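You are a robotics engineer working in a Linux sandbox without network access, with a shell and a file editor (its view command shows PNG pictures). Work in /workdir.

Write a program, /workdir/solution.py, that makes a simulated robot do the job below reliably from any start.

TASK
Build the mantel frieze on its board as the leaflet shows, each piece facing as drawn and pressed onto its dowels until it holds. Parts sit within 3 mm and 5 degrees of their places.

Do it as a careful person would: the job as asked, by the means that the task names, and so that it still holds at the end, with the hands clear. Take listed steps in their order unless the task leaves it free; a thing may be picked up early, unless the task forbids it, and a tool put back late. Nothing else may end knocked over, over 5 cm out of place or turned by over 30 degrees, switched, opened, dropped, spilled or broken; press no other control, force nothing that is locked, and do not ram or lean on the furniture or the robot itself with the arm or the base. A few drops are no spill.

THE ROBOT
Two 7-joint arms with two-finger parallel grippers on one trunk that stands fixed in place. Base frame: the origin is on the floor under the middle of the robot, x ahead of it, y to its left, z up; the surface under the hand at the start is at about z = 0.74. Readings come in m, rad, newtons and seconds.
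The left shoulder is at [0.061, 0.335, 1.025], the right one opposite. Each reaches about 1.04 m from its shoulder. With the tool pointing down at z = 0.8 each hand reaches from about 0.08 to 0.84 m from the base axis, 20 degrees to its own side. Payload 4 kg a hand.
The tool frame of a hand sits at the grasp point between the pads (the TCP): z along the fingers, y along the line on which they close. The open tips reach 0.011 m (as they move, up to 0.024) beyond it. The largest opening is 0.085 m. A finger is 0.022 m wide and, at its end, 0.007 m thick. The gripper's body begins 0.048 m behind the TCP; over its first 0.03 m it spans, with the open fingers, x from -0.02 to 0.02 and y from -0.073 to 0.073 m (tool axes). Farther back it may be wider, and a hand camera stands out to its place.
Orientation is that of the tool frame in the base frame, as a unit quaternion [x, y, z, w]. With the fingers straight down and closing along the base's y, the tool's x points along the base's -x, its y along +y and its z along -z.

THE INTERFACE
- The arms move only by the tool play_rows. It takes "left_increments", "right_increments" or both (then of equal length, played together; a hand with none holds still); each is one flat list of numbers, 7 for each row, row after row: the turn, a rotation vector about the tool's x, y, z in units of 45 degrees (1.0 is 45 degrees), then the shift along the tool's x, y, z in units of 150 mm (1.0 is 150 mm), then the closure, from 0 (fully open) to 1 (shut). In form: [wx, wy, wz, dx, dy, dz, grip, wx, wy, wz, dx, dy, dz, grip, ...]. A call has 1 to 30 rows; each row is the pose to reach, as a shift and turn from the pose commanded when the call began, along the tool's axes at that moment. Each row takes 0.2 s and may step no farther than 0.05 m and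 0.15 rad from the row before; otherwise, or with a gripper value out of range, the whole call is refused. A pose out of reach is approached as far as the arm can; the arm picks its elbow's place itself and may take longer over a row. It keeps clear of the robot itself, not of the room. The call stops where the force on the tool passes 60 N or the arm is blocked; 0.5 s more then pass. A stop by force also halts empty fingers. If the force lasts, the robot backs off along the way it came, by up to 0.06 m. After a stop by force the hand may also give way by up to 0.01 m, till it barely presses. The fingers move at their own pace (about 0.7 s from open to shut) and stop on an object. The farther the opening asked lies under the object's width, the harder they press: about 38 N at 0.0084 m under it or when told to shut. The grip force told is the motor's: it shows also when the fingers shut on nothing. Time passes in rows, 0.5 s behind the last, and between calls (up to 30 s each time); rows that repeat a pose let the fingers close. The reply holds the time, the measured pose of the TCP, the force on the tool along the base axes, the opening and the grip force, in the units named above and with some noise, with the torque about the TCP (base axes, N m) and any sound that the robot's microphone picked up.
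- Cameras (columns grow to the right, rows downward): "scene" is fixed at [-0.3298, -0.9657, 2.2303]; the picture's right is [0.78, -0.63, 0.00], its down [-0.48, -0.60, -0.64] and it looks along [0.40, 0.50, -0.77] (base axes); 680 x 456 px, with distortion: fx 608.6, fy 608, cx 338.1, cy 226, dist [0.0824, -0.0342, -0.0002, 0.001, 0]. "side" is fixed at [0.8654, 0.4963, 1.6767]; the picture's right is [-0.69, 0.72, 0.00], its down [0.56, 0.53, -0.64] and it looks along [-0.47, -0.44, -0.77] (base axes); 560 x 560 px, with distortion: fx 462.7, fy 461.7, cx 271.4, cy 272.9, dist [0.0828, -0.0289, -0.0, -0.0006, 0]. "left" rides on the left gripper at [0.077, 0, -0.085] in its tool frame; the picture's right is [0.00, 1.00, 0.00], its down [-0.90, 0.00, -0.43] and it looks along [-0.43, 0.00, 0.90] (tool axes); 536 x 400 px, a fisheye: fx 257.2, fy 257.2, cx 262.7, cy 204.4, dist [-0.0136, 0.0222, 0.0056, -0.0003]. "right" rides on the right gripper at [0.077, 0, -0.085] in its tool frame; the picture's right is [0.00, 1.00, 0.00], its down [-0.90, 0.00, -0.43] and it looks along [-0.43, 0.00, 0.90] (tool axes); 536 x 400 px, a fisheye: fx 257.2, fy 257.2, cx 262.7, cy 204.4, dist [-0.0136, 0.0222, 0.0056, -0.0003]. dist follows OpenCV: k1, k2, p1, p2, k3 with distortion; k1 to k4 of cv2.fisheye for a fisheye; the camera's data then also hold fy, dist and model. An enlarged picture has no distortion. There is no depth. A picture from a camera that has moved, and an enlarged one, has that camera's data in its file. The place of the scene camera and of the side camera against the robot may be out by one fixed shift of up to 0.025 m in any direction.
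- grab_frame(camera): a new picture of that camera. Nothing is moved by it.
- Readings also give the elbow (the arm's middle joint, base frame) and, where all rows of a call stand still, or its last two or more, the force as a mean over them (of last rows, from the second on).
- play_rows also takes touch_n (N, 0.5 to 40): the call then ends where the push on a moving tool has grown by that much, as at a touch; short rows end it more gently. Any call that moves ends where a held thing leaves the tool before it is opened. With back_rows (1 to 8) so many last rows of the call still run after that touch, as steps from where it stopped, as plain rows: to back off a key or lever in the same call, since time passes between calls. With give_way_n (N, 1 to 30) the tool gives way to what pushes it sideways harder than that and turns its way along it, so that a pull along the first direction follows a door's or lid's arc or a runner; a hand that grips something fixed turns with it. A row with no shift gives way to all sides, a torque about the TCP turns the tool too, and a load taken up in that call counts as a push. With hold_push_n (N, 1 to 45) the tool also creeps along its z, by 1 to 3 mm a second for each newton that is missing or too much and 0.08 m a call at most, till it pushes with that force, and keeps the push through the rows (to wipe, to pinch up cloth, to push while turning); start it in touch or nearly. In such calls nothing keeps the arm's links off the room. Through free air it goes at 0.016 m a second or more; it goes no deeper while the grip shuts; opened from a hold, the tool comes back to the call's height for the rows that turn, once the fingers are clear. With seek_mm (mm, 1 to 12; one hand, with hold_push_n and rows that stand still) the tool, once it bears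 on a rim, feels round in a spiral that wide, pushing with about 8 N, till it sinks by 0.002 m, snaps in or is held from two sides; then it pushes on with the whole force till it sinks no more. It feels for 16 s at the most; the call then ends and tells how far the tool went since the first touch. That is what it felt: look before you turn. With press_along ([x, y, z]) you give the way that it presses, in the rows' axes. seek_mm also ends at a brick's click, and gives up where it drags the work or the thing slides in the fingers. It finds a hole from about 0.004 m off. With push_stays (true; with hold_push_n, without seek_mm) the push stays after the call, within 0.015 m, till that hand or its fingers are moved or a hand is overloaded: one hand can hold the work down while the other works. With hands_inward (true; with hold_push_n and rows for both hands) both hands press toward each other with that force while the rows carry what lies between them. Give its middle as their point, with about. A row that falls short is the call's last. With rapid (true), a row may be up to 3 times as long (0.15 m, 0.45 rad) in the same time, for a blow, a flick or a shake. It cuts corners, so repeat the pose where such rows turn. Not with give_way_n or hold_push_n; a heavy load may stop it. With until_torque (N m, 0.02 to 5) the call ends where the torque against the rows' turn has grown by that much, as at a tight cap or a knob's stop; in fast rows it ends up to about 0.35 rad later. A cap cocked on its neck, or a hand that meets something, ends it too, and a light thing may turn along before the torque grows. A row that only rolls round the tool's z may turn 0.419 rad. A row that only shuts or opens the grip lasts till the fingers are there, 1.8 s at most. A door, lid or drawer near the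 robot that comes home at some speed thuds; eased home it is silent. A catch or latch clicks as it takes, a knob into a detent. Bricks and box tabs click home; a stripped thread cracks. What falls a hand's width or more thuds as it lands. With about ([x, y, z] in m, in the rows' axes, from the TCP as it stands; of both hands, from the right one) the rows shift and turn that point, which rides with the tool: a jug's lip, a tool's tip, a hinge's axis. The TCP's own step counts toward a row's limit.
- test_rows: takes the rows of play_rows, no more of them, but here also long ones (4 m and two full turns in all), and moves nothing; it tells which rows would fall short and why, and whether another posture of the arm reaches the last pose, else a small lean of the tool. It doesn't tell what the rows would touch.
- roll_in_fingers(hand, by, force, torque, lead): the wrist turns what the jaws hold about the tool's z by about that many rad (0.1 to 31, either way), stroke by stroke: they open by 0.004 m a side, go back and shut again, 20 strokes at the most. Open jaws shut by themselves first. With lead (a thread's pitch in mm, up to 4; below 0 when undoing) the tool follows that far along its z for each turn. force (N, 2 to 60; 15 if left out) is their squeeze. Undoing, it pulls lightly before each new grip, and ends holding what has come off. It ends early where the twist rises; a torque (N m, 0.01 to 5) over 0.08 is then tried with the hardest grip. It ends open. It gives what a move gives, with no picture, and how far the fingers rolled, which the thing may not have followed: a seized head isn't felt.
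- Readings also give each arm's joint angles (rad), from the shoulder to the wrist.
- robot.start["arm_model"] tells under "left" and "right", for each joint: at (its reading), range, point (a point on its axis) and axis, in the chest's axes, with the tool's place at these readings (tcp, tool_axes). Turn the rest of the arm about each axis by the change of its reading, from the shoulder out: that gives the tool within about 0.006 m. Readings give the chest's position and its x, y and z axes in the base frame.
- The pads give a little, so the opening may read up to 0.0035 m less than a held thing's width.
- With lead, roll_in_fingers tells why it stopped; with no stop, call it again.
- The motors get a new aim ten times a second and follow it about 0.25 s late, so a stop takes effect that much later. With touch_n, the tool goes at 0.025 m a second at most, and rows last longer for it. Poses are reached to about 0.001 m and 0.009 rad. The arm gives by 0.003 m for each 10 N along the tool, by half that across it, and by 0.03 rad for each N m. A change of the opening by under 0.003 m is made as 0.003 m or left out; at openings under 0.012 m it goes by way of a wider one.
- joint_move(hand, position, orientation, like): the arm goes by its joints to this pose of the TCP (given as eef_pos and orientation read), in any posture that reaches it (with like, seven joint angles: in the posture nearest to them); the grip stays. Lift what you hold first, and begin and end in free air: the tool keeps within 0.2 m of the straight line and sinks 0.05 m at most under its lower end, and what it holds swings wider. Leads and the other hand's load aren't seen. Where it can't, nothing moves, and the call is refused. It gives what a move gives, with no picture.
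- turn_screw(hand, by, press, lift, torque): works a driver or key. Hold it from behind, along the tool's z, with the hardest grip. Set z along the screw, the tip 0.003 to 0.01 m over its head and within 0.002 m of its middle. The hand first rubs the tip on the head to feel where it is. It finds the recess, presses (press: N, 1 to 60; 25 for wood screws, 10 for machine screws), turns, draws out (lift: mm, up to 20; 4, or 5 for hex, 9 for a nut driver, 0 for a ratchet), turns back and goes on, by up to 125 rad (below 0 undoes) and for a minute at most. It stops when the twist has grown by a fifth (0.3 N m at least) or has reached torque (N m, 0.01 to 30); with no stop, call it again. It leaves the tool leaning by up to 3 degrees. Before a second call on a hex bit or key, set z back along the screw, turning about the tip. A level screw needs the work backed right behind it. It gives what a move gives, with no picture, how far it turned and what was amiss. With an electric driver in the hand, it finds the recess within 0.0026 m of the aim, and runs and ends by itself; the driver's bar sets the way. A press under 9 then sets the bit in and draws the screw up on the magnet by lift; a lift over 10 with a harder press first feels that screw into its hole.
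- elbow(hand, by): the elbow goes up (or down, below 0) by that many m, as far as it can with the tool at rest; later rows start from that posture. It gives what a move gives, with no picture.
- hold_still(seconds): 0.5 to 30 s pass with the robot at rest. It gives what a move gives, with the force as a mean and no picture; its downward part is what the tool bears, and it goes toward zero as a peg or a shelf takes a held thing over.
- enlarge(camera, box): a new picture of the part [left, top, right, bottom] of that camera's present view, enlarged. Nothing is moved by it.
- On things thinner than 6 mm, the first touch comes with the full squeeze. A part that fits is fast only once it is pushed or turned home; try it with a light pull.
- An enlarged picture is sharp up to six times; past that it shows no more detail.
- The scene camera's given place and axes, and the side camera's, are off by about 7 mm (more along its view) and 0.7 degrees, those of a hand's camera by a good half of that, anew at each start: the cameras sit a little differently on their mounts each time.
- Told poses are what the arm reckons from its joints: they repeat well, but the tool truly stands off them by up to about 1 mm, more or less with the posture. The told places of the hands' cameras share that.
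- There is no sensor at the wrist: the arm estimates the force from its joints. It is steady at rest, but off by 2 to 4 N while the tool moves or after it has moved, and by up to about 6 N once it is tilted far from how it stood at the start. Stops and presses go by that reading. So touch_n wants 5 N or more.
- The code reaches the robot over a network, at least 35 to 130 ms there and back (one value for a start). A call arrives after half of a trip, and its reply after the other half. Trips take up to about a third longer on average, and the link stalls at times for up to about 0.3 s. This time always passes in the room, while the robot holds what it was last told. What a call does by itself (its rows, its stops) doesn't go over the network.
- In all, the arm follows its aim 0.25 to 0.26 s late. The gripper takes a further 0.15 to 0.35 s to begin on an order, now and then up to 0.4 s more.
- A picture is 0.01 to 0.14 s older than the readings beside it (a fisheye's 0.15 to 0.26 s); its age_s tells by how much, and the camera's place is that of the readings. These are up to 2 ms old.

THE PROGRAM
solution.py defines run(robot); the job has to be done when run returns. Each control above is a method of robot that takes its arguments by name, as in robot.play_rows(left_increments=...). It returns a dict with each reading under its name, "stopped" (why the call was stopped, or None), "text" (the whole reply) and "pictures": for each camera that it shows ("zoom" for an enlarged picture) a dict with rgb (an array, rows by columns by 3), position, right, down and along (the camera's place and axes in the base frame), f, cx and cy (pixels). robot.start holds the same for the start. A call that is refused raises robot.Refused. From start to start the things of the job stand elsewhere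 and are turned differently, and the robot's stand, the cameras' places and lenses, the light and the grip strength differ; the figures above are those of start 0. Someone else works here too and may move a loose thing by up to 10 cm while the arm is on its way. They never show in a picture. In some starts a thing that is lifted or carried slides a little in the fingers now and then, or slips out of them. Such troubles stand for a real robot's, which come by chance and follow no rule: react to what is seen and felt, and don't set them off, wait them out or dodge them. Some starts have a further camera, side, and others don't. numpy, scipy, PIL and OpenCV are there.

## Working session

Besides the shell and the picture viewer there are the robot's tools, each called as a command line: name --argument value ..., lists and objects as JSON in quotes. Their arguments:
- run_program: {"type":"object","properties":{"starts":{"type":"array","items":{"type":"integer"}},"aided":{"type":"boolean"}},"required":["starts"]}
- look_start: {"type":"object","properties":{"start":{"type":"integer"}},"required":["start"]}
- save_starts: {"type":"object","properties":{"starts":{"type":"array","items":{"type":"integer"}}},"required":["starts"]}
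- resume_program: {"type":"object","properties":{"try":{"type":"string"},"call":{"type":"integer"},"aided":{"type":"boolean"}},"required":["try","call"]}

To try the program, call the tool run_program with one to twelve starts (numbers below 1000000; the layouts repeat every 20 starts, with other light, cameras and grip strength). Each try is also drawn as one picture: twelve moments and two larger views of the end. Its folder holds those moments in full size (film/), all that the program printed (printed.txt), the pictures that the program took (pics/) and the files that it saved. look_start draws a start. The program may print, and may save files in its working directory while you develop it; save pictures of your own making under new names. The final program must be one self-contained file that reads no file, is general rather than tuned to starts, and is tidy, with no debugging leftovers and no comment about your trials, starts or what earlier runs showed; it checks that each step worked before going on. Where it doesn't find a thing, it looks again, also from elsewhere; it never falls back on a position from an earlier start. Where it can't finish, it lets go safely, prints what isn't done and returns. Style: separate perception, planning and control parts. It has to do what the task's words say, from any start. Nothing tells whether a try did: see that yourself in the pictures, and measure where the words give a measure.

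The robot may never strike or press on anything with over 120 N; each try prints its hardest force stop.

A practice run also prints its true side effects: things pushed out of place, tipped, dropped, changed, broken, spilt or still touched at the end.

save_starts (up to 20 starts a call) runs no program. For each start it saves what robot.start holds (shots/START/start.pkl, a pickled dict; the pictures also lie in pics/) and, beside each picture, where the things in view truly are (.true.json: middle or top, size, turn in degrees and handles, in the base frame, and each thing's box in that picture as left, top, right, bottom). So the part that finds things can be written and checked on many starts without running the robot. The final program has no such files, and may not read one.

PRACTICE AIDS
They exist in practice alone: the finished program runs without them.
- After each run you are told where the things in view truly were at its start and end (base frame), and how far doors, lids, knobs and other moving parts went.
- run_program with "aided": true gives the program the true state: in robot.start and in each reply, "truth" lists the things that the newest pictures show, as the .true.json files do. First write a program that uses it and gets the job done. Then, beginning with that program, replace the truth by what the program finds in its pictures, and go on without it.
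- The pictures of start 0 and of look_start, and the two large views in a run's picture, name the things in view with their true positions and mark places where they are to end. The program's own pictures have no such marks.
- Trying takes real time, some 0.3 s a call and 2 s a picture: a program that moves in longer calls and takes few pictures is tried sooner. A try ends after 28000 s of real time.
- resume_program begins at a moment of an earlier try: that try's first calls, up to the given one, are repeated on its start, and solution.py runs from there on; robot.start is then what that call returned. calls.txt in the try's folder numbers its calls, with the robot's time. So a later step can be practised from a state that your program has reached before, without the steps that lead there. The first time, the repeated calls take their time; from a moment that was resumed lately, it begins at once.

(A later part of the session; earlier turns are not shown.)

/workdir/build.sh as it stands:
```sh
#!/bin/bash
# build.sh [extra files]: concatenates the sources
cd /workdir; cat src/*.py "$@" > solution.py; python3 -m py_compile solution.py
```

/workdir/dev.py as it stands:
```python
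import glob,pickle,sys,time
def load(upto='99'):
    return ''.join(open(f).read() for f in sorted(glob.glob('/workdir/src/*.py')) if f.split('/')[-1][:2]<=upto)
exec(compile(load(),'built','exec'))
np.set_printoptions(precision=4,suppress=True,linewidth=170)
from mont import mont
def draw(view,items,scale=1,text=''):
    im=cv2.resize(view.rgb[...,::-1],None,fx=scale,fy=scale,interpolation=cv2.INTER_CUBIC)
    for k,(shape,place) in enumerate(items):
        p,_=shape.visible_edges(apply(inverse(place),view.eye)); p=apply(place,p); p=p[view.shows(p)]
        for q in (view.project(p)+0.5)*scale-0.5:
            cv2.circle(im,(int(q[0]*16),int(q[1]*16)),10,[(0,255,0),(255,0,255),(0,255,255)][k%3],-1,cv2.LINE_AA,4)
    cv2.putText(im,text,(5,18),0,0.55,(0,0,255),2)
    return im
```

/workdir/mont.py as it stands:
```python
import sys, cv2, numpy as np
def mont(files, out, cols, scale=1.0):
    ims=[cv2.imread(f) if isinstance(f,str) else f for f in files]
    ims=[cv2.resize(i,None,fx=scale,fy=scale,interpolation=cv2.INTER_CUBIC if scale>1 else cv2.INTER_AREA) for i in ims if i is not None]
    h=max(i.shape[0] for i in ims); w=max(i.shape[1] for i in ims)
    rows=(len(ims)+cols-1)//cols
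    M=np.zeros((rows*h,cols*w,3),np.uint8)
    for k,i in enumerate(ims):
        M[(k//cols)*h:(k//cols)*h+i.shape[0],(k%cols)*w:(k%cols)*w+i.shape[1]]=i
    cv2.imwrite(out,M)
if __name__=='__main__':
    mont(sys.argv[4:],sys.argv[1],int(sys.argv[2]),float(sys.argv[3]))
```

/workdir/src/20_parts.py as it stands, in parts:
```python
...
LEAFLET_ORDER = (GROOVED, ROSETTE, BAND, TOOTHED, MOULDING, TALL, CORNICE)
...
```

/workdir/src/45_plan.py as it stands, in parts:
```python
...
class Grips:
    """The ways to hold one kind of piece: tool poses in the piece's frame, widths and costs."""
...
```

View /workdir/v/a.png

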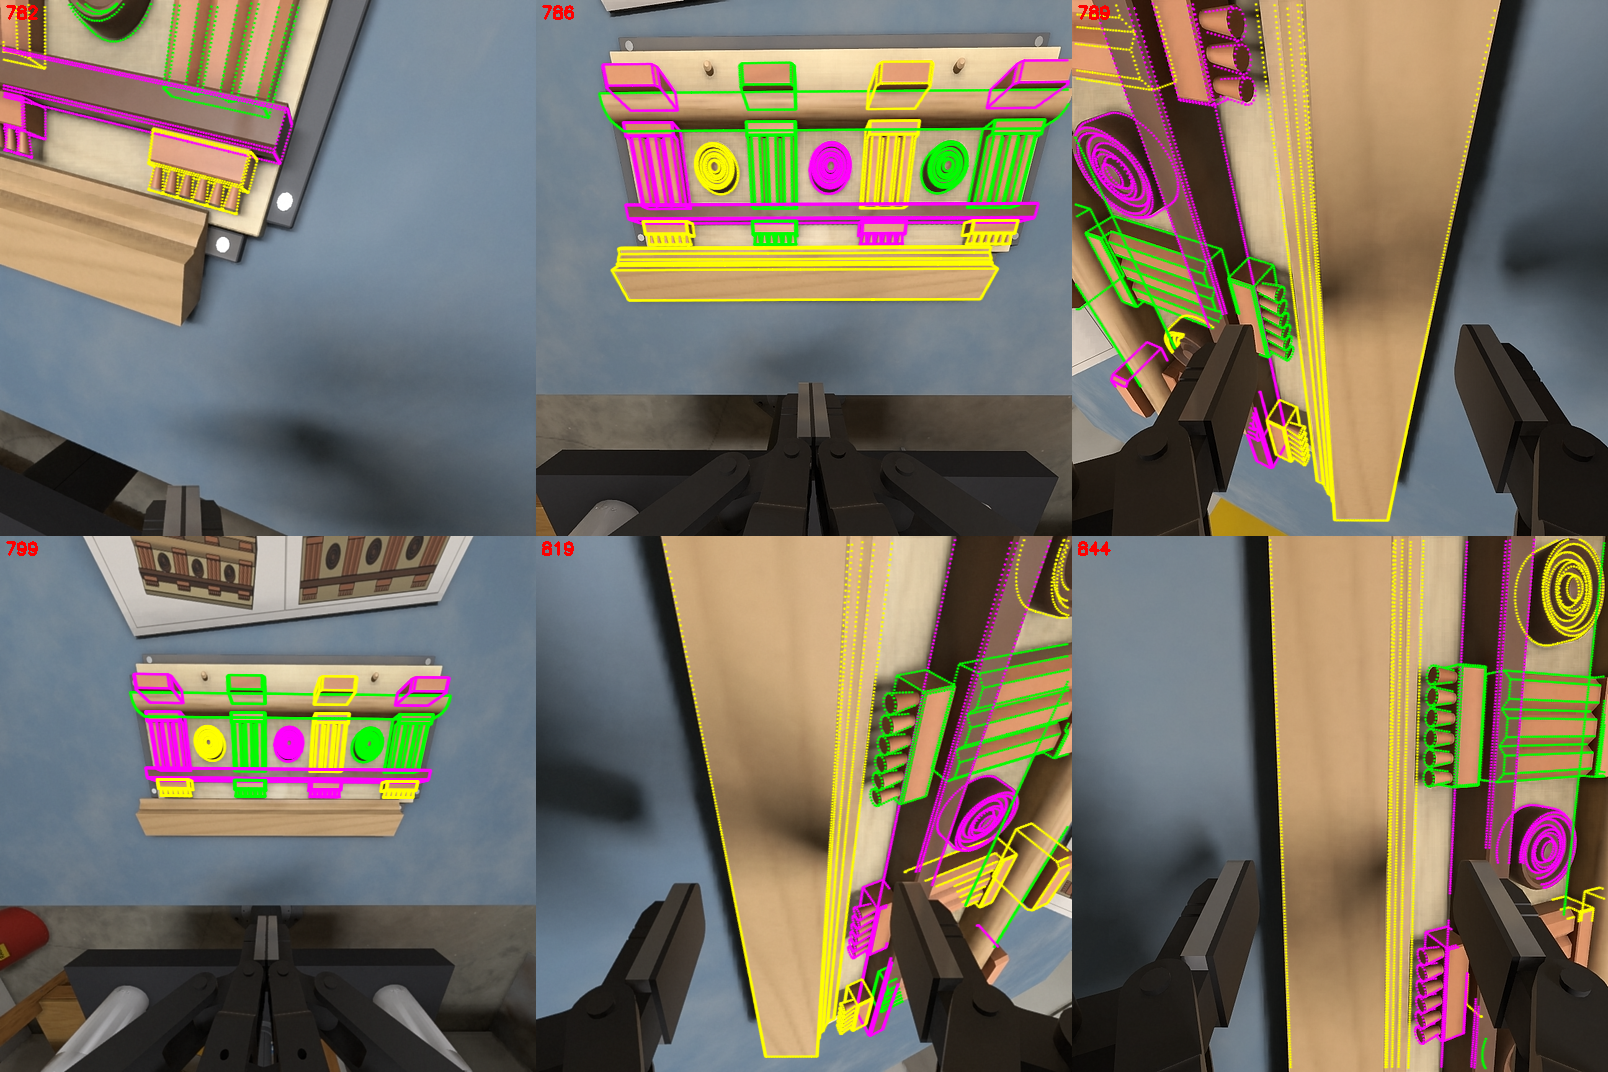

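```bash
cd /workdir; cat src/45_plan.py
```

```text
# ======================================================================================
# Planning, part 2: grips, and the moves that bring a piece to its place
# ======================================================================================

FINGER_SLACK = 8 * MM       # the fingers open this much wider than the piece
LIFT = shift(z=46 * MM)     # every grip must also be in reach this far up
STAND_OFF = shift(z=-0.1)   # along the tool: from where a hand comes in to take over from the other
STEEPEST = 62 * DEG         # the most that a gripping hand may lean
CLEAR_SIGHT = np.array([-np.sin(7 * DEG), 0, np.cos(7 * DEG)])      # from the camera, past the fingers
VIEWING_ATTITUDES = np.array([hand_pose((0, 0, 0), yaw * DEG, pitch * DEG) @ turn(EX, roll * DEG)
                              for yaw in range(0, 360, 15) for pitch in range(-57, 44, 10)
                              for roll in range(-40, 41, 10)])


def tilt_of(tools):
    return np.arccos(np.clip(-tools[..., 2, 2], -1, 1))


def fingertips_on(point, yaw, pitch):
    """The tool's pose when its shut fingertips bear on this point of a level face."""
    tool = hand_pose((0, 0, 0), yaw, pitch)
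    return shift(*point - tool[:3, :3] @ (0.011 * np.sign(pitch), 0, finger_reach(0.0))) @ tool


class Grips:
    """The ways to hold one kind of piece: tool poses in the piece's frame, widths and costs."""

    def __init__(self, kind):
        self.groups, poses, costs = [], [], []
        for axis, extra in kind.pinches.items():
            width = kind.high[axis] - kind.low[axis]
            tools, cost = self._across(kind, axis, width)
            if not len(tools):
                continue
            throat = finger_reach(width) - (0.052 if width < 0.035 else 0.046)
            knuckles = (-0.019, -width / 2, -0.06), (0.019, width / 2, throat)
            palm = Boxes([(np.eye(4), [*hand_boxes(width)[6:], knuckles])])
            free = palm.gaps(tools, Boxes([(np.eye(4), kind.boxes)]), 5 * MM) > 3 * MM
            self.groups.append((width, len(poses) + np.arange(free.sum())))
            poses.extend(tools[free])
            costs.extend(cost[free] + extra)
        self.poses, self.costs = np.array(poses), np.array(costs)
        self.widths = np.concatenate([np.full(len(members), width) for width, members in self.groups])

    @staticmethod
    def _across(kind, axis, width):
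        """Grips that close along this axis; they cost more the less they cover and the farther off centre."""
        closing, first, second = np.roll(np.eye(3), -axis, 0)
        low, high = np.clip(kind.boxes[0], -0.06, 0.06)
        low[axis] = high[axis] = kind.middle[axis]
        face = np.array(list(itertools.product(*[np.arange(a + 0.5 * MM, b, MM) if b > a else [a]
                                                 for a, b in zip(low, high)])))
        floors = np.unique([-rest[2, :3].round(6) + 0.0 for rest in kind.all_rests], axis=0)
        angles, gaps = np.arange(0, 360, 10), [1.7, 5.5, 10, 18, 27]        # gaps: under the fingertips
        offsets = [0] if kind is ROSETTE else [0, 3.5, -3.5, 7, -7, 12, -12, 18, -18]
        if kind.is_long:
            angles, gaps = np.arange(0, 360, 7.5), gaps + [8.7, 14, 29]
            offsets = [0, 6, -6, 12, -12, 19, -19, 27, -27]
        tools, costs = [], []
        for angle, offset in itertools.product(angles * DEG, offsets):
            along = np.cos(angle) * first + np.sin(angle) * second
            across = np.cross(closing, along)
            line = (low + high) / 2 + offset * MM * across
            drops = [((kind.hull.corners @ down).max() - line @ down - 0.011 * abs(across @ down), down)
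                     for down in floors if along @ down > np.cos(STEEPEST)]
            depths = {round((drop - gap * MM) / (along @ down), 4) for drop, down in drops for gap in gaps}
            for depth in depths:
                tip = line + depth * along
                behind = (tip - face) @ along
                held = (np.abs((face - tip) @ across) < 0.011) & (behind > 0) & (behind < 0.036)
                if held.sum() < (70 if kind.is_long else 40):
                    continue
                lever = face[held].mean(0) - kind.middle
                cost = (2.0 * max(1 - held.sum() / 240, 0) ** 1.5
                        + (lever[1] / 0.016 if kind.is_long else np.linalg.norm(lever) / 0.018) ** 2)
                for side in (1, -1) if cost < 2.5 else ():
                    axes = np.c_[side * across, side * closing, along]
                    tools.append(pose(axes, tip - finger_reach(width) * along))
                    costs.append(cost + 2.5 * (held.sum() < 70))
        return np.array(tools), np.array(costs)


class Move:
    """One arm takes a piece from one pose to another: a slot, a spot on the table, or the other hand."""

    def __init__(self, piece, arm, start, hold, width, goal, slot):
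        self.piece, self.arm, self.start, self.goal, self.slot = piece, arm, start, goal, slot
        self.hold, self.width = hold, width     # the tool's pose in the piece's frame; the width gripped
        self.onward = None                      # the other hand's move


class Planner:
    """Chooses grips, moves and poses of the hands, from the scene as it is believed to be."""

    REGRIP_COST = 2.5

    def __init__(self, scene, arms):
        self.scene, self.arms = scene, arms
        self.grips = {kind: Grips(kind) for kind in LEAFLET_ORDER}
        self.failures = []      # (arm, tool pose) that did not work

    def _other(self, arm):
        return self.arms[1 - self.arms.index(arm)]

    def _strain(self, arm, tools, lifts=(np.eye(4), LIFT)):
        """The arm's strain at these poses, and a penalty near those that have failed."""
        strain = np.mean([arm.reach.strain(lift @ tools) for lift in lifts], 0)
        for failed, tool in self.failures:
            if failed is arm:
                strain = strain + 2.0 * ((np.linalg.norm(tools[..., :3, 3] - tool[:3, 3], axis=-1) < 0.03)
                                         & ((tools[..., :3, :3] * tool[:3, :3]).sum((-1, -2)) > 2.85))
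        return strain

    def _rate(self, grips, places, obstacles=None, easy_tilt=38 * DEG):
        """Cost of each arm and grip at each of these poses, which differ only by level moves."""
        costs = np.full((len(places), len(self.arms), len(grips.poses)), np.inf, np.float32)
        for width, members in grips.groups:
            hand = Boxes([(np.eye(4), hand_boxes(width, FINGER_SLACK))])
            tools = places[0] @ grips.poses[members]
            clear = hand.lowest(tools) > self.scene.table_height + 1.0 * MM
            members = members[clear & (tilt_of(tools) < STEEPEST)]
            tools = np.array(places)[:, None] @ grips.poses[members]
            cost = np.stack([self._strain(arm, tools) for arm in self.arms], 1)
            cost += (tilt_of(tools[0]) / easy_tilt) ** 2
            if obstacles is not None:
                in_reach = np.isfinite(cost).any(1)
                gaps = np.zeros(in_reach.shape)
                gaps[in_reach] = hand.gaps(tools[in_reach], obstacles, 5 * MM)
                cost += np.where(gaps < 1.0 * MM, np.inf, 0.5 * (1 - gaps / (5 * MM)) ** 2)[:, None]
            costs[:, :, members] = cost
        return costs.reshape(len(places), -1)

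    def _rolls(self, grips, places):
        """The wrist's roll for each arm and grip at each of these poses."""
        tools = np.array(places)[:, None] @ grips.poses
        return np.concatenate([arm.reach.posture(tools)[3] for arm in self.arms], 1)

    def _spots(self, piece, obstacles):
        """Free spots on the table: some that both arms reach best, some roomy ones near the piece,
        and for a strip those in the narrow lanes straight ahead."""
        points = Grid(self.scene.table_outline.min(0), self.scene.table_outline.max(0), 0.015,
                      self.scene.table_height + 0.008).points.reshape(-1, 3)
        local = np.einsum("pni,nij->pnj", points[:, None] - obstacles.middles, obstacles.axes)
        room = np.linalg.norm(np.maximum(np.abs(local) - obstacles.halves, 0), axis=2).min(1)
        room = np.minimum(room, self.scene.inside_table(points) - 0.015)
        stretch = np.array([np.hypot(*(points - arm.reach.shoulder).T[:2]) for arm in self.arms])
        detour = np.linalg.norm(points - piece.middle, axis=1)
        wishes = [(stretch.max(0), 0.04, 0.03), (stretch.max(0), 0.07, 0.05),
                  (detour + np.abs(stretch.min(0) - 0.5), 0.07, 0.07)]
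        if piece.kind.is_long:
            wishes.append((np.abs(points[:, 1]), 0.02, 0.014))
        spots = []
        for order, least, spacing in wishes:
            order = np.where(room > least, order, np.inf)
            for _ in range(12):
                best = order.argmin()
                if np.isfinite(order[best]):
                    spots.append((points[best], 1.5 * detour[best] + max(0.08 - room[best], 0) / 0.06))
                    order[np.linalg.norm(points - points[best], axis=1) < spacing] = np.inf
        return spots

    def _stages(self, piece, obstacles, rests):
        """Poses to set a piece down in, with their costs: one pair of arrays for each way to rest."""
        kind, spots = piece.kind, self._spots(piece, obstacles)
        body, yaws = Boxes([(np.eye(4), kind.boxes)]), heading(self.scene.board) + np.arange(12) * 30 * DEG
        for rest in rests if spots else ():
            places = np.array([shift(*spot[:2], self.scene.table_height) @ turn(EZ, yaw) @ rest
                               for spot, _ in spots for yaw in yaws])
            corners = np.swapaxes(places[:, :3, :3] @ kind.hull.corners.T, 1, 2) + places[:, None, :3, 3]
            on_table = self.scene.inside_table(corners).min(1) > 0.015
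            free = on_table & (body.gaps(places, obstacles, 0.02) > 0.012)
            if free.any():
                yield places[free], np.repeat([extra for _, extra in spots], 12)[free]

    def clearance(self, arm, places):
        """Room round the hand that lets go of its load at each of these poses."""
        hand = Boxes([(np.eye(4), hand_boxes(arm.width, FINGER_SLACK))])
        return hand.gaps(places @ arm.hold, self.scene.obstacles(without=arm.load), 5 * MM)

    def resting_place(self, arm):
        """A pose on the table in which the arm can leave its load as it now holds it, or None."""
        piece, hand = arm.load, Boxes([(np.eye(4), hand_boxes(arm.width, FINGER_SLACK))])
        tools = np.array(piece.kind.all_rests) @ arm.hold
        rest = piece.kind.all_rests[np.argmin(tilt_of(tools) + np.maximum(-hand.lowest(tools), 0) / (5 * MM))]
        for places, costs in self._stages(piece, self.scene.obstacles(without=piece), [rest]):
            tools = places @ arm.hold
            costs = costs + self._strain(arm, tools) + 0.4 * turn_between(arm.aim, tools)
            costs[self.clearance(arm, places) < 3 * MM] = np.inf
            if np.isfinite(costs.min()):
                return places[costs.argmin()]
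        return None

    def _takings(self, piece, obstacles):
        """Cost of each arm and grip at the piece as it lies, with a row for each of its symmetries."""
        grips = self.grips[piece.kind]
        costs = [self._rate(grips, [piece.pose @ symmetry], obstacles) for symmetry in piece.kind.symmetries]
        return np.concatenate(costs) + np.tile(grips.costs, len(self.arms))

    def _move(self, piece, takings, choice, goal, slot=None):
        grips = self.grips[piece.kind]
        arm, grip = divmod(choice, len(grips.poses))
        start = piece.pose @ piece.kind.symmetries[takings[:, choice].argmin()]
        return Move(piece, self.arms[arm], start, grips.poses[grip], grips.widths[grip], goal, slot)

    def crowding(self, piece):
        """The loose pieces that lie close to this one, the closest first."""
        body = Boxes([(np.eye(4), piece.kind.boxes)])
        gaps = {other: body.gaps(piece.pose[None], Boxes([(other.pose, other.kind.boxes)]), 0.06)[0]
                for other in self.scene.loose if other is not piece}
        return sorted((other for other in gaps if gaps[other] < 0.04), key=gaps.get)

    def move_aside(self, piece, crowded):
        """A move that leaves the piece on the table, well away from the crowded one, or None."""
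        obstacles, grips = self.scene.obstacles(without=piece), self.grips[piece.kind]
        takings, rest = self._takings(piece, obstacles), piece.kind.nearest_rest(piece.pose)
        room = [(crowded.pose, [(crowded.kind.low - 0.03, crowded.kind.high + 0.03)])]
        for places, extras in self._stages(piece, self.scene.obstacles(piece, room), [rest]):
            extras = extras + 0.4 * turn_between(piece.pose, places)
            best = np.argsort((self._rate(grips, places) + takings.min(0)).min(1) + extras)[:20]
            costs = self._rate(grips, places[best], obstacles) + takings.min(0) + extras[best, None]
            stage, choice = np.unravel_index(costs.argmin(), costs.shape)
            if np.isfinite(costs[stage, choice]):
                return self._move(piece, takings, choice, places[best[stage]])
        return None

    def next_move(self, piece):
        """The first move of the cheapest way to bring the piece to a free slot, or None."""
        kind, obstacles = piece.kind, self.scene.obstacles(without=piece)
        grips = self.grips[kind]
        gripping = np.tile(grips.costs, len(self.arms))
        ends = [(self.scene.board @ slot @ symmetry, slot)
                for slot in self.scene.free_slots(kind) for symmetry in kind.symmetries]
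        takings = self._takings(piece, obstacles)
        at_end = self._rate(grips, [end for end, _ in ends], obstacles, 25 * DEG)
        first, last = takings.min(0), at_end.min(0)
        cost = (first + last).min()
        if cost > self.REGRIP_COST + first.min() + (last + gripping).min():
            rest = kind.nearest_rest(piece.pose)
            further = kind.rests if rest[2, 2] < -0.5 else [kind.rests[0], rest]
            for rests, count in ((kind.rests[:1], 1), (further, 3)):
                staged = self._by_stages(piece, obstacles, rests, count, first, last, cost)
                if staged:
                    return self._move(piece, takings, *staged)
                if np.isfinite(cost):
                    break
        if not np.isfinite(cost):
            return None
        spins = (self._rolls(grips, piece.pose @ kind.symmetries)[:, None]
                 - self._rolls(grips, [end for end, _ in ends]))
        costs = takings[:, None] + at_end + (0.3 if kind.is_long else 0.1) * np.abs(spins)
        _, end, choice = np.unravel_index(costs.argmin(), costs.shape)
        return self._move(piece, costs[:, end], choice, *ends[end])

    def _by_stages(self, piece, obstacles, rests, count, first, last, ceiling):
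        """First grip and first stage of the best way by up to so many stages, if it beats the ceiling.

        Grips at a stage are only checked against the obstacles once a best way leads through it."""
        grips = self.grips[piece.kind]
        gripping = np.tile(grips.costs, len(self.arms)).astype(np.float32)
        groups = list(self._stages(piece, obstacles, rests))
        if not groups:
            return None
        stages, extras = map(np.concatenate, zip(*groups))
        costs = np.concatenate([self._rate(grips, places) for places, _ in groups])
        extras = extras + self.REGRIP_COST
        checked = set()
        while len(checked) < 150:
            onward, levels = last, []
            for _ in range(count):
                from_stage = (costs + (gripping + onward)).min(1) + extras
                levels.append((onward, from_stage))
                onward = np.minimum(last, (costs + from_stage[:, None].astype(np.float32)).min(0))
            choice = grip = (first + onward).argmin()
            if not first[choice] + onward[choice] < ceiling - 1e-3:
                return None
            chain = []
            for onward, from_stage in levels[::-1]:
                stage = (costs[:, grip] + from_stage).argmin()
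                if last[grip] <= costs[stage, grip] + from_stage[stage]:
                    break
                chain.append(stage)
                grip = (costs[stage] + gripping + onward).argmin()
            if checked.issuperset(chain):
                return choice, stages[chain[0]]
            for stage in set(chain) - checked:
                costs[stage] = self._rate(grips, [stages[stage]], obstacles)[0]
                checked.add(stage)
        return None

    def handover(self, piece):
        """A move that stands a toppled piece up by passing it from hand to hand, or None.
        A strip that lies upside down is first laid on its side."""
        kind, obstacles = piece.kind, self.scene.obstacles(without=piece)
        grips, takings = self.grips[kind], self._takings(piece, obstacles)
        if piece.pose[2, 2] > 0.7 or not np.isfinite(takings).any():
            return None
        sides = [rest for rest in kind.rests[::-1] if abs(rest[2, 2]) < 0.1]
        rests = sides if kind.is_long and piece.pose[2, 2] < -0.7 else kind.rests[:1]
        for places, extras in self._stages(piece, obstacles, rests):
            some = np.argsort(self._rate(grips, places).min(1) + extras)[:150:5]
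            leavings = self._rate(grips, places[some], obstacles) + extras[some, None]
            first, last = takings.min(0).reshape(2, -1), leavings.min(0).reshape(2, -1) + grips.costs
            ways = [(*way, giver) for giver, arm in enumerate(self.arms)
                    for way in self._meetings(kind, arm, first[giver], last[1 - giver], obstacles)]
            if ways:
                _, give, take, symmetry, meeting, giver = min(ways, key=lambda way: way[0])
                move = self._move(piece, takings, giver * len(grips.poses) + give, meeting)
                stage = some[leavings[:, (1 - giver) * len(grips.poses) + take].argmin()]
                move.onward = Move(piece, self.arms[1 - giver], meeting, symmetry @ grips.poses[take],
                                   grips.widths[take], places[stage] @ inverse(symmetry), None)
                return move
        return None

    def _meetings(self, kind, giver, first, last, obstacles):
        """Pairs of grips that keep clear of each other, each as (cost, the giver's grip, the taker's grip,
        the symmetry that this goes with, the piece's pose in the air)."""
        grips, taker, table = self.grips[kind], self._other(giver), self.scene.table_height
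        body = Boxes([(np.eye(4), kind.boxes)])
        spots = np.array([shift(x, 0, table + 0.17) @ turn(EZ, yaw)
                          for x in (0.38, 0.45, 0.52) for yaw in np.arange(24) * 15 * DEG])
        gives = np.argsort(first)[:np.isfinite(first).sum()]
        for give in gives[::len(gives) // 80 + 1]:
            giving = Boxes([(grips.poses[give], hand_boxes(grips.widths[give], FINGER_SLACK))])
            for (width, members), symmetry in itertools.product(grips.groups, kind.symmetries):
                members = members[np.isfinite(last[members])]
                tools = symmetry @ grips.poses[members]
                gaps = Boxes([(np.eye(4), hand_boxes(width, FINGER_SLACK))]).gaps(tools, giving, 0.02)
                costs = np.where(gaps > 8 * MM, last[members] - gaps / 0.01, np.inf)
                if not np.isfinite(costs).any():
                    continue
                holds = grips.poses[give], tools[costs.argmin()]
                places = spots @ tipped_onto(holds[0][:3, 2] + holds[1][:3, 2]) @ shift(*-kind.middle)
                hands = [(giver, places @ holds[0]), (taker, places @ holds[1])]
                apart = sum(arm.reach.wrist(tool)[:, 1] * arm.side for arm, tool in hands)
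                strain = sum(self._strain(arm, tool, (np.eye(4),)) + arm.reach.strain(tool @ STAND_OFF)
                             for arm, tool in hands)
                room = np.minimum(body.gaps(places, obstacles, 0.1), body.lowest(places) - table)
                strain = np.where((apart > 0.25) & (room > 0.03), strain - 4 * apart - 15 * room, np.inf)
                if np.isfinite(strain).any():
                    yield (first[give] + costs.min() + strain.min(), give, members[costs.argmin()], symmetry,
                           places[strain.argmin()])

    def _slides(self, piece, obstacles, height):
        """Level ways, with their costs, along which a piece that is held down at this height can be slid
        without tipping over or meeting anything; each way is an array of shifts."""
        kind, body = piece.kind, Boxes([(np.eye(4), piece.kind.boxes)])
        for direction in np.c_[circle(1, 24), np.zeros(24)] @ turn(EZ, heading(self.scene.board))[:3, :3].T:
            footing = ((kind.high - kind.low) / 2 / (np.abs(direction @ piece.pose[:3, :3]) + 1e-6)).min()
            way = np.array([shift(*direction * length) for length in np.arange(11) * 0.01])
            gaps = body.gaps(way @ piece.pose, obstacles, 0.04)
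            inside = np.array([self.scene.inside_table(apply(place, kind.hull.corners)).min()
                               for place in way @ piece.pose])
            free = (gaps > min(gaps[0], 5 * MM) - 0.3 * MM) & (inside > min(inside[0], 0.015) - 0.3 * MM)
            for end in (3, 6, 10):
                if footing > 0.6 * height and free[:end + 1].all():
                    gripping = self._takings(Piece(kind, way[end] @ piece.pose), obstacles).min()
                    yield min(gripping, 10) + 0.1 * end - gaps[end] / 0.02, way[:end + 1]

    def drag(self, piece):
        """Arm, pose and shift for shut fingertips to slide a piece to where it can be gripped, or None."""
        obstacles, hand = self.scene.obstacles(without=piece), Boxes([(np.eye(4), hand_boxes(0.0))])
        top = np.r_[piece.middle[:2], apply(piece.pose, piece.kind.hull.corners)[:, 2].max()]
        tools = np.array([fingertips_on(top, yaw * DEG, pitch * DEG)
                          for yaw in range(0, 360, 15) for pitch in range(-50, 51, 10)])
        slides = self._slides(piece, obstacles, top[2] - self.scene.table_height)
        for _, way in sorted(slides, key=lambda slide: slide[0]):
            room = np.min([hand.gaps(step @ shift(z=-3 * MM) @ tools, obstacles, 0.01) for step in way], 0)
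            costs = np.array([self._strain(arm, tools) + self._strain(arm, way[-1] @ tools)
                              for arm in self.arms])
            costs += np.where(room > 2 * MM, (tilt_of(tools) / (25 * DEG)) ** 2 - room / 0.01, np.inf)
            arm, best = np.unravel_index(costs.argmin(), costs.shape)
            if np.isfinite(costs[arm, best]):
                return self.arms[arm], tools[best], way[-1]
        return None

    def press_pose(self, piece, offset):
        """Arm and pose whose shut fingertips bear on the crown of a piece that is home, or None."""
        kind, hand = piece.kind, Boxes([(np.eye(4), hand_boxes(0.0))])
        tools, costs = [], []
        for yaw, pitch, aside in itertools.product(np.arange(24) * 15 * DEG, np.arange(-40, 41, 8) * DEG,
                                                   np.array([0, 2, 4, 6]) * MM):
            if not pitch or aside <= 2 * MM:
                point = kind.crown + np.r_[offset, 0] + kind.away * aside * EX
                tools.append(piece.pose @ fingertips_on(point, yaw, pitch))
                costs.append((pitch / (20 * DEG)) ** 2 + 0.3 * bool(pitch) + aside / 0.01)
        tools = np.array(tools)
        gaps = hand.gaps(tools, self.scene.obstacles(without=piece), 4 * MM)
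        clear = hand.gaps(shift(z=2 * MM) @ tools, Boxes([(piece.pose, kind.boxes)]), 2 * MM) > 1.0 * MM
        costs = np.where(clear & (gaps > 1.2 * MM), costs + (1 - gaps / (4 * MM)) ** 2, np.inf)
        costs = np.array([costs + self._strain(arm, tools) + 3 * np.linalg.norm(arm.aim[:3, 3] - piece.middle)
                          + 0.4 * turn_between(arm.aim, tools) for arm in self.arms])
        arm, best = np.unravel_index(costs.argmin(), costs.shape)
        return (self.arms[arm], tools[best]) if np.isfinite(costs[arm, best]) else None

    def viewpoint(self, arm, target, distance, sight=-EZ, attitude=None, wide=None):
        """Cost and pose of a hand that sees the target from about that distance and direction.

        It may be asked to keep near an attitude, or to lay the picture's width along a line."""
        tools = VIEWING_ATTITUDES.copy()
        sights = tools[:, :3, :3] @ CLEAR_SIGHT
        tools[:, :3, 3] = target - distance * sights - tools[:, :3, :3] @ arm.mount[:3, 3]
        costs = (self._strain(arm, tools, (np.eye(4),)) + 2 * np.linalg.norm(target - arm.reach.shoulder)
                 + (np.arccos(np.clip(sights @ unit(np.asarray(sight)), -1, 1)) / (14 * DEG)) ** 2)
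        costs += 0.4 * turn_between(arm.aim, tools) if attitude is None else 2 * turn_between(attitude, tools)
        if wide is not None:
            costs += 12 * (1 - (tools[:, :3, 1] @ wide) ** 2)
        order = np.argsort(costs)[:min(300, np.isfinite(costs).sum())]
        hand = Boxes([(np.eye(4), hand_boxes(arm.opening))])
        obstacles = self._obstacles_for(arm) if self._other(arm).load else self.scene.obstacles()
        free = order[hand.gaps(tools[order], obstacles, 0.03) > 0.025]
        return (costs[free[0]], tools[free[0]]) if len(free) else (np.inf, None)

    def clear_above(self, arm):
        """The lowest pose straight over the hand's at which the fingers can open and shut freely."""
        hand = Boxes([(np.eye(4), [box for opening in np.linspace(0, max(arm.width, arm.opening), 5)
                                   for box in hand_boxes(opening)[:4]])])
        tools = np.array([shift(z=height) @ arm.aim for height in np.arange(0, 0.1, 0.005)])
        free = hand.gaps(tools, self.scene.obstacles(), 0.01) > 0.006
        return tools[free.argmax() if free.any() else -1]

    def _obstacles_for(self, arm):
        """The things on the table, and the other hand."""
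        other = self._other(arm)
        room = hand_boxes(other.opening) + np.array([-0.015, 0.015])[:, None]
        return self.scene.obstacles(arm.load, [(other.aim, room)])

    def route(self, arm, goal):
        """Rows that lead straight up, across just over everything on the way, and straight down."""
        carried = [(inverse(arm.hold), arm.load.kind.boxes)] if arm.load else []
        widths = (arm.width,) if arm.load else (arm.width, arm.opening)
        body = Boxes([(np.eye(4), hand_boxes(width)) for width in widths] + carried)
        obstacles = self._obstacles_for(arm)
        way = arm.reach.sweep(arm.aim, goal, arm.joints[6])
        lowest = body.lowest(np.array(way))
        best, best_gap = None, -np.inf
        for floor in self.scene.table_height + np.array([0.04, 0.052, 0.066, 0.085, 0.12, 0.18, 0.28, 0.33]):
            across = [arm.reach.pulled_in(shift(z=max(floor - low, 0)) @ tool)
                      for tool, low in zip(way, lowest)]
            dense = across[:1] + [tool for a, b in zip(across, across[1:]) for tool in straight(a, b, 0.012)]
            gap = body.gaps(np.array(dense), obstacles, 0.011).min()
            if gap > best_gap + 1e-4:
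                best, best_gap = across, gap
            if gap > 0.0105:
                break
        rows = straight(arm.aim, best[0], 0.015) + best[:1]
        for a, b in zip(best, best[1:]):
            rows += straight(a, b, 0.045, turn_step=0.14)
        return rows + best[-1:] + straight(best[-1], goal, 0.015)
```

```bash
cd /workdir; cat /tmp/a.txt | cut -c1-170; cat src/39z_track.py
```

```text
048_start108 right 17/17 16/16 16/16 17/18 20/20 | mount 2.8 9.1 8.7 0.1 -0.3 -0.3 | board 659.0 100.1 758.1 0.0 -0.0 -0.1 | rms 0.62 t 5
044_start80 right 17/17 17/17 16/16 22/22 21/21 | mount 0.6 -2.0 -7.4 0.2 0.2 -0.1 | board 558.9 -49.9 757.9 0.1 0.0 0.1 | rms 0.52 t 3
044_start80 left 16/16 17/17 16/16 22/22 20/20 | mount -3.4 -3.4 8.4 -0.2 0.2 0.5 | board 559.1 -50.0 758.1 0.0 0.0 0.0 | rms 0.48 t 3
044_start82 right 17/17 17/17 16/16 18/18 20/20 | mount 1.6 -2.3 2.4 -0.5 0.0 0.1 | board 558.9 -50.0 757.6 0.1 -0.0 0.0 | rms 0.37 t 2
044_start82 left 17/17 16/16 16/16 22/22 20/20 | mount 1.3 1.5 2.3 -0.0 0.1 0.1 | board 559.1 -50.2 757.6 -0.1 -0.0 -0.1 | rms 0.37 t 2
044_start84 right 17/17 17/17 16/16 22/22 21/21 | mount -0.2 -1.5 -7.9 -0.0 0.0 -0.4 | board 559.3 -0.1 757.8 0.1 -0.1 -0.0 | rms 0.43 t 2
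044_start84 left 17/17 17/17 16/16 22/22 21/21 | mount -1.1 -0.1 -6.7 -0.1 -0.0 0.1 | board 559.0 0.2 757.4 -0.0 -0.0 -0.0 | rms 0.52 t 3
Traceback (most recent call last):
  File "/workdir/t60.py", line 10, in <module>
    fit=fit_board(v,[board] if fits else [board,board@turn(EZ,np.pi)])
                                                ~~~~~^~~~~~~~~~~~~~~
ValueError: matmul: Input operand 0 does not have enough dimensions (has 0, gufunc core with signature (n?,k),(k,m?)->(n?,m?) requires 1)
# ======================================================================================
# Perception, part 6: keeping the scene up to date
# ======================================================================================

def refresh(scene, views, low, high, doubted=()):
    """Drop the loose pieces that are gone from this part of the table, add and return new ones.
    Doubted pieces are identified anew; a strip that lies too close to others for that is taken as it was."""
    wood = WoodMap(views, scene, low, high)
    gone = [piece for piece in scene.loose if wood.lacks(piece)]
    scene.forget([*gone, *doubted])
    for piece in scene.loose:
        wood.explain(piece)
    found = wood.pieces()
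    for piece in doubted:
        strips = [other for other in scene.loose + found if other.kind.is_long]
        is_taken = any(other.distance_to(piece.middle) < 3 * MM for other in strips)
        if piece.kind.is_long and piece not in gone and not is_taken:
            found.append(piece)
    scene.pieces += found
    scene.is_stale |= any(scene.surplus(piece.kind) < 0 for piece in gone if piece not in doubted)
    return found


def add_fallen(scene, views, kind, point, outward=EY):
    """Look in these views for a piece that need not lie flat; add it to the scene and return it, or None."""
    piece = find_fallen(scene, views, kind, point, outward)
    if piece:
        piece.askew = gap_round(scene, piece) < LEANING and off_rest(scene, piece) > 2 * MM
        piece.pose = piece.pose if piece.askew else kind.settled(piece.pose, scene.table_height)
        piece.inspected = piece.askew
        scene.pieces.append(piece)
    return piece


def search(scene, views, kind, point, radius):
    """Look in these views for a small piece of this kind that the scene lacks, and add it."""
    low, high = point[:2] - radius, point[:2] + radius
    found = refresh(scene, views, low, high)
    if not any(piece.kind is kind and gap_round(scene, piece) >= 8 * MM for piece in found):
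        scene.forget(found)
        add_fallen(scene, views, kind, point)
        refresh(scene, views, low, high)


def track(scene, view, piece):
    """Refine the pose of a loose piece from close by; False if it is no longer there."""
    if piece.askew:
        fit, is_wood = fit_freely(scene, [view], piece, 1.5 * MM, piece.middle), True
    else:
        blockers = scene.blockers(scene.near(piece, 0.08))
        fit = max((fit_on_table([view], piece.kind, shift(*offset) @ piece.pose, blockers, 3 * MM)
                   for offset in ((0, 0), *circle(2.2 * MM, 6))), key=lambda fit: fit.support)
        wood = WoodMap([view], scene, piece.middle[:2] - 0.1, piece.middle[:2] + 0.1)
        is_wood = wood.compare(Piece(piece.kind, fit.pose))[1] > 0.85
    if fit.support < FOUND or not is_wood:
        return False
    piece.pose = fit.pose
    return True


def fit_board_near(scene, view, guess, focus, spread, reaches):
    """Fit the board to one view, by its dowels, its edges and the pieces on it."""
    about = [piece for piece in scene.pieces if view.shows(piece.outline_points(), -40, ()).any()]
    fixed = [piece for piece in about if piece.slot is not None]

    def match(place, reach):
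        for piece in fixed:
            piece.pose = place @ piece.slot
        blockers = scene.blockers(about, 1.0 * MM)
        found = [DowelMatches(view, place, 0.35 * reach, blockers),
                 EdgeMatches(view, BOARD_OUTLINE, place, reach, blockers)]
        for piece in fixed:
            others = scene.blockers([other for other in about if other is not piece])
            found.append(EdgeMatches(view, piece.kind.shape, piece.pose, reach, others, 250))
            found[-1].points = apply(piece.slot, found[-1].points)
        return found

    fit = Fit(match, guess, spread, reaches, shift(*focus))
    scene.set_board(scene.board)
    return fit


def board_in_view(scene, view, guess, focus):
    """The pose of the board, which lies on the table, as this view has it round the focus."""
    spread = [1.2 * MM, 1.2 * MM, 0.4 * MM, 0.0015, 0.0015, 0.003]
    return fit_board_near(scene, view, guess, focus, spread, (7, 4, 3)).pose


def tied_to_board(scene, view, guess, focus):
    """The view, with its camera's pose corrected so that the board shows where the scene has it."""
    view.camera = scene.board @ inverse(board_in_view(scene, view, guess, focus)) @ view.camera
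    return view


def board_rise(scene, view, lying, focus, suspected):
    """How far the board, which is loose between its fences, has been lifted at the focus."""
    spread = [1.2 * MM, 1.2 * MM, 2.5 * MM, 0.015, 0.008, 0.003]
    fit = max((fit_board_near(scene, view, shift(z=height) @ lying, focus, spread, (9, 5, 3))
               for height in (0, suspected)), key=lambda fit: fit.agreement.sum())
    return (apply(fit.pose @ inverse(lying), focus) - focus)[2]


def is_in_place(scene, views, piece):
    """Whether the pictures show this piece within 3 mm and 5 degrees of its place on the board."""
    others = scene.blockers(other for other in scene.placed if other is not piece)
    spread = [3 * MM, 3 * MM, 1 * MM] + [3 * MM / max(piece.kind.high[1], 0.06)] * 3
    fit = fit_shape(views, piece.kind.shape, piece.pose, spread, blockers=others)
    miss = to_twist(inverse(piece.pose) @ fit.pose)
    return fit.support > SURE and np.linalg.norm(miss[:3]) < 3 * MM and np.linalg.norm(miss[3:]) < 5 * DEG


def locate_held(scene, views, piece, tool, may_have_slid):
    """Fit a piece that lies flush between the pads, if need be from several first guesses."""
    def about_pads(axis, angle):
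        return shift(z=0.012) @ turn(axis, angle) @ shift(z=-0.012)

    held, is_long = inverse(tool) @ piece.pose, piece.kind.is_long
    pinched = held[:3, np.abs(held[1, :3]).argmax()]
    held = about_pads(EX, -np.arctan(pinched[2] / pinched[1])) @ held
    slides = [np.eye(4)]
    if may_have_slid:
        slides += [shift(x * MM, 0, z * MM) for x, z in ((0, 4), (0, 8), (0, 12), (0, 16), (0, 20), (0, -4),
                                                         (4, 0), (-4, 0), (4, 4), (-4, 4), (8, 0), (-8, 0))]
        slides += [about_pads(EY, angle * DEG * (0.15 if is_long else 1)) for angle in (8, -8, 16, -16)]
    spread = [3 * MM, 0.8 * MM, 3 * MM, *((0.002, 0.02) if is_long else (0.01, 0.06)), 0.015]
    blockers = scene.blockers(scene.near(piece, 0.08))
    fits = [fit_shape(views, piece.kind.shape, guess, spread, (10, 6, 4, 3), tool, blockers, 500)
            for guess in tool @ np.array(slides) @ held]
    return max(fits, key=lambda fit: fit.support + 0.03 * (fit is fits[0]))
```

```bash
cd /workdir; cat mk.sh; sed -n 80,140p hooks.py; python3 - <<'E'
from dev import *
import pickle
g={k.name:Grips(k) for k in LEAFLET_ORDER}
pickle.dump({k:(v.poses,v.costs,v.widths) for k,v in g.items()},open('/tmp/grips_old.pkl','wb'))
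for k,v in g.items(): print(k,[(round(w*1e3),len(m)) for w,m in v.groups])
E
grep -n "pinches" src/*.py hooks.py
```

```text
#!/bin/bash
# mk.sh [run call] : development build; OPT="DROPS=0.5;STOP=4" sets options
cd /workdir
if [ -n "$1" ]; then echo "RESUME=('$1',$2)" > /tmp/resume.py; else echo > /tmp/resume.py; fi
echo "$OPT" >> /tmp/resume.py
./build.sh hooks.py /tmp/resume.py
hook(Planner,'drag',lambda r,pl,p: (log('DRAG',pname(p),r and (r[0].name,tw(r[1]),tw(r[2]))),SETBACKS.append((ROBOT.n,'drag'))))
hook(Handler,'drag',lambda r,h,p: log('  dragged',LAST.pop('push','')))
hook(Planner,'handover',lambda m,pl,p: log('HANDOVER',pname(p),m and (m.arm.name,f'w{m.width*1e3:.0f}/{m.onward.width*1e3:.0f}',tw(m.goal),'holds',tw(m.hold),'|',tw(m.onward.hold),'to',tw(m.onward.goal))))
hook(Handler,'grasp',lambda r,h,arm,*a: h.body.other(arm).load and log('  both hold',arm.width,arm.force,h.body.other(arm).force))
hook(Handler,'release',before=lambda h,arm: log('  release',LAST.pop('push','')))
hook(Handler,'pick',lambda r,h,m: log(f'  picked w{m.arm.width*1e3:.1f}',m.arm.force))
def checkpoint(job,kind):
    pickle.dump(state(job),open(f'state{ROBOT.n}.pkl','wb')); log('== checkpoint',kind.name)
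hook(Job,'move_one',before=checkpoint)
hook(Scout,'take_bearings',lambda r,s,*a: SETBACKS.append(''.join(str(sum(p.kind is k for p in s.scene.loose)) for k in LEAFLET_ORDER)))
hook(Scout,'survey_again',lambda r,s,*a: SETBACKS.append((ROBOT.n,'survey')))
SETBACKS=[]; SLIDES=[]
def short(t): return t.replace('the ','').replace(' of fingers','')[:60]
hook(Setback,'__init__',lambda r,s,*a: (log('SETBACK',*a,[round(x.width*1e3,1) for x in JOB.body.arms]),SETBACKS.append((ROBOT.n,short(str(a[0]))))))
hook(GiveUp,'__init__',lambda r,s,*a: (log('GIVEUP',*a),SETBACKS.append((ROBOT.n,'GIVEUP',short(str(a[0]))))))
def guarded(old):
    def new(*a,**k):
        try: return old(*a,**k)
        except (ValueError,IndexError,cv2.error) as e: log(traceback.format_exc()); SETBACKS.append((ROBOT.n,'CRASH',repr(e))); raise
    return new
Job.step=guarded(Job.step); Job.recover=guarded(Job.recover)
PATIENCE=None; SEEK=None; RESUME=None; DROPS=0; DROP_KINDS=range(7); STOP=None; TIMES=1; ROLL=(0,0); WHEN=(0.2,1)
def dropping_carry(self,arm,goal,old=Handler.carry):
    k=ki(arm.load.kind); key=('dropped',len(self.scene.placed))
    if k in DROP_KINDS and RNG.random()<DROPS and LAST.get(key,0)<TIMES and np.abs((inverse(self.scene.board)@goal)[:2,3]).max()<0.2 and abs((inverse(self.scene.board)@goal)[0,3])<0.085 and goal[2,2]>0.99:
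        LAST[key]=LAST.get(key,0)+1
        path=self.planner.route(arm,goal@arm.hold); n=max(2,int(len(path)*RNG.uniform(*WHEN)))
        if ROLL[1]:
            self.body.play(arm,path[:n]); P=arm.aim@inverse(arm.hold); m=apply(P,arm.load.kind.middle); a=RNG.uniform(*ROLL)*DEG*RNG.choice([-1,1])
            R=shift(*m)@turn(P[:3,1],a)@shift(*-m)@arm.aim; low=Boxes([(np.eye(4),hand_boxes(arm.width+0.02))]).lowest(R[None])[0]
            R=shift(z=max(0,self.scene.table_height+0.06-low))@R; self.body.glide(arm,R); path=[R]*8; n=4
        self.body.play(arm,path[:max(n-3,1)]); piece,arm.load=arm.load,None
        part=path[max(n-3,1):n+3]; part=straight(arm.aim,part[0],0.045)+part[1:]; rows=np.reshape(arm.rows(part),(-1,7)); rows[1:,6]=max(0,1-(arm.width+0.02)/MAX_OPENING)
        self.body._move(arm,part[-1],False,'play_rows',**{arm.name+'_increments':rows.ravel().tolist()})
        piece.pose=part[-2 if len(part)>1 else -1]@inverse(arm.hold); arm.opening=arm.width+0.008; self.body.glide(arm,shift(z=0.03)@arm.aim)
        raise Setback('TEST DROP '+piece.kind.name[:4])
    old(self,arm,goal)
def on_route(rows,pl,arm,goal):
    body=Boxes([(np.eye(4),hand_boxes(arm.width))]+([(inverse(arm.hold),arm.load.kind.boxes)] if arm.load else []))
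    g=body.gaps(np.array(rows),pl.scene.obstacles(arm.load),0.01)
    if g.min()<0.002: log('   ROUTE gap',(g*1e3).round().astype(int)); SETBACKS.append((ROBOT.n,f'gap {g.min()*1e3:.0f}')) if g[2:-2].size and g[2:-2].min()<0 else 0
hook(Planner,'route',on_route)
Handler.carry=dropping_carry
def run(robot):
    global ROBOT,JOB,RNG
    ROBOT=Counter(robot); RNG=np.random.default_rng()
    if RESUME:
        first=pickle.load(open(f'/workdir/runs/{RESUME[0]}/start.pkl','rb')); ROBOT.start=first; ROBOT.n=RESUME[1]
    pickle.dump(dict(ROBOT.start),open('start.pkl','wb'))
    JOB=Job(ROBOT)
    if RESUME: restore(JOB,pickle.load(open(f'/workdir/runs/{RESUME[0]}/state{RESUME[1]}.pkl','rb')))
    if PATIENCE: Job.PATIENCE=PATIENCE
    if STOP: JOB.missing=lambda old=JOB.missing: old() if len(old())>18-STOP else []
    try:
        if SEEK: JOB.scout.seek(Piece(LEAFLET_ORDER[SEEK[0]],shift(*SEEK[1:3],0.74)@turn(EZ,SEEK[3]*DEG)))
        try: SETBACKS.append(JOB.build().replace('The frieze is built: every piece holds, and is seen in its place.','OK'))
        except GiveUp: pass
        JOB.clear_hands()
    except Exception as e: print(traceback.format_exc()[-2500:]); SETBACKS.append(('CRASH',repr(e)))
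    print(f'{time.time()-T0:.0f}s END',sum(p.holds for p in JOB.scene.pieces),'hold;',SETBACKS,'slides',SLIDES,'stuck',STUCK)
grooved block [(48, 774), (70, 2002), (17, 1484)]
rosette [(42, 48)]
dark band [(14, 1612), (22, 780)]
toothed strip [(48, 758), (23, 2712), (16, 1894)]
rounded moulding [(16, 528), (26, 984)]
tall block [(48, 2124), (14, 3576), (34, 2504)]
cornice [(30, 1818), (52, 2134)]
src/20_parts.py:86:    def __init__(self, name, shape, boxes, downs, pinches, crown, holes, dowel, row, columns,
src/20_parts.py:89:        self.pinches = pinches                          # axes to close the fingers on, with costs
src/20_parts.py:131:               downs=[-EZ, (-0.05, 0, 1), EY, -EY], pinches={1: 0, 0: 0.3, 2: 1.5}, crown=(0, 0, 14),
src/20_parts.py:135:               downs=[-EZ, EZ], pinches={0: 0, 2: 1.5}, crown=(0, 0, 13.3),
src/20_parts.py:140:            downs=[-EZ, EX, EZ], pinches={0: 0, 2: 0.5}, crown=(0, 0, 22),
src/20_parts.py:145:               downs=[-EZ, EZ, EX, EY, -EY], pinches={1: 0, 0: 1.5, 2: 1}, crown=(0, 0, 16),
src/20_parts.py:150:                downs=[-EZ, EX, -EX], pinches={0: 0, 2: 1.5}, crown=(4.5, 0, 26),
src/20_parts.py:154:            downs=[-EZ, EX, EZ, EY], pinches={1: 0, 0: 0.3, 2: 0.3}, crown=(0, 0, 34),
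src/20_parts.py:159:               downs=[-EZ, EX, -EX, (-14, 0, 26)], pinches={0: 0, 2: 3}, crown=(13, 0, 52),
src/45_plan.py:30:        for axis, extra in kind.pinches.items():
```

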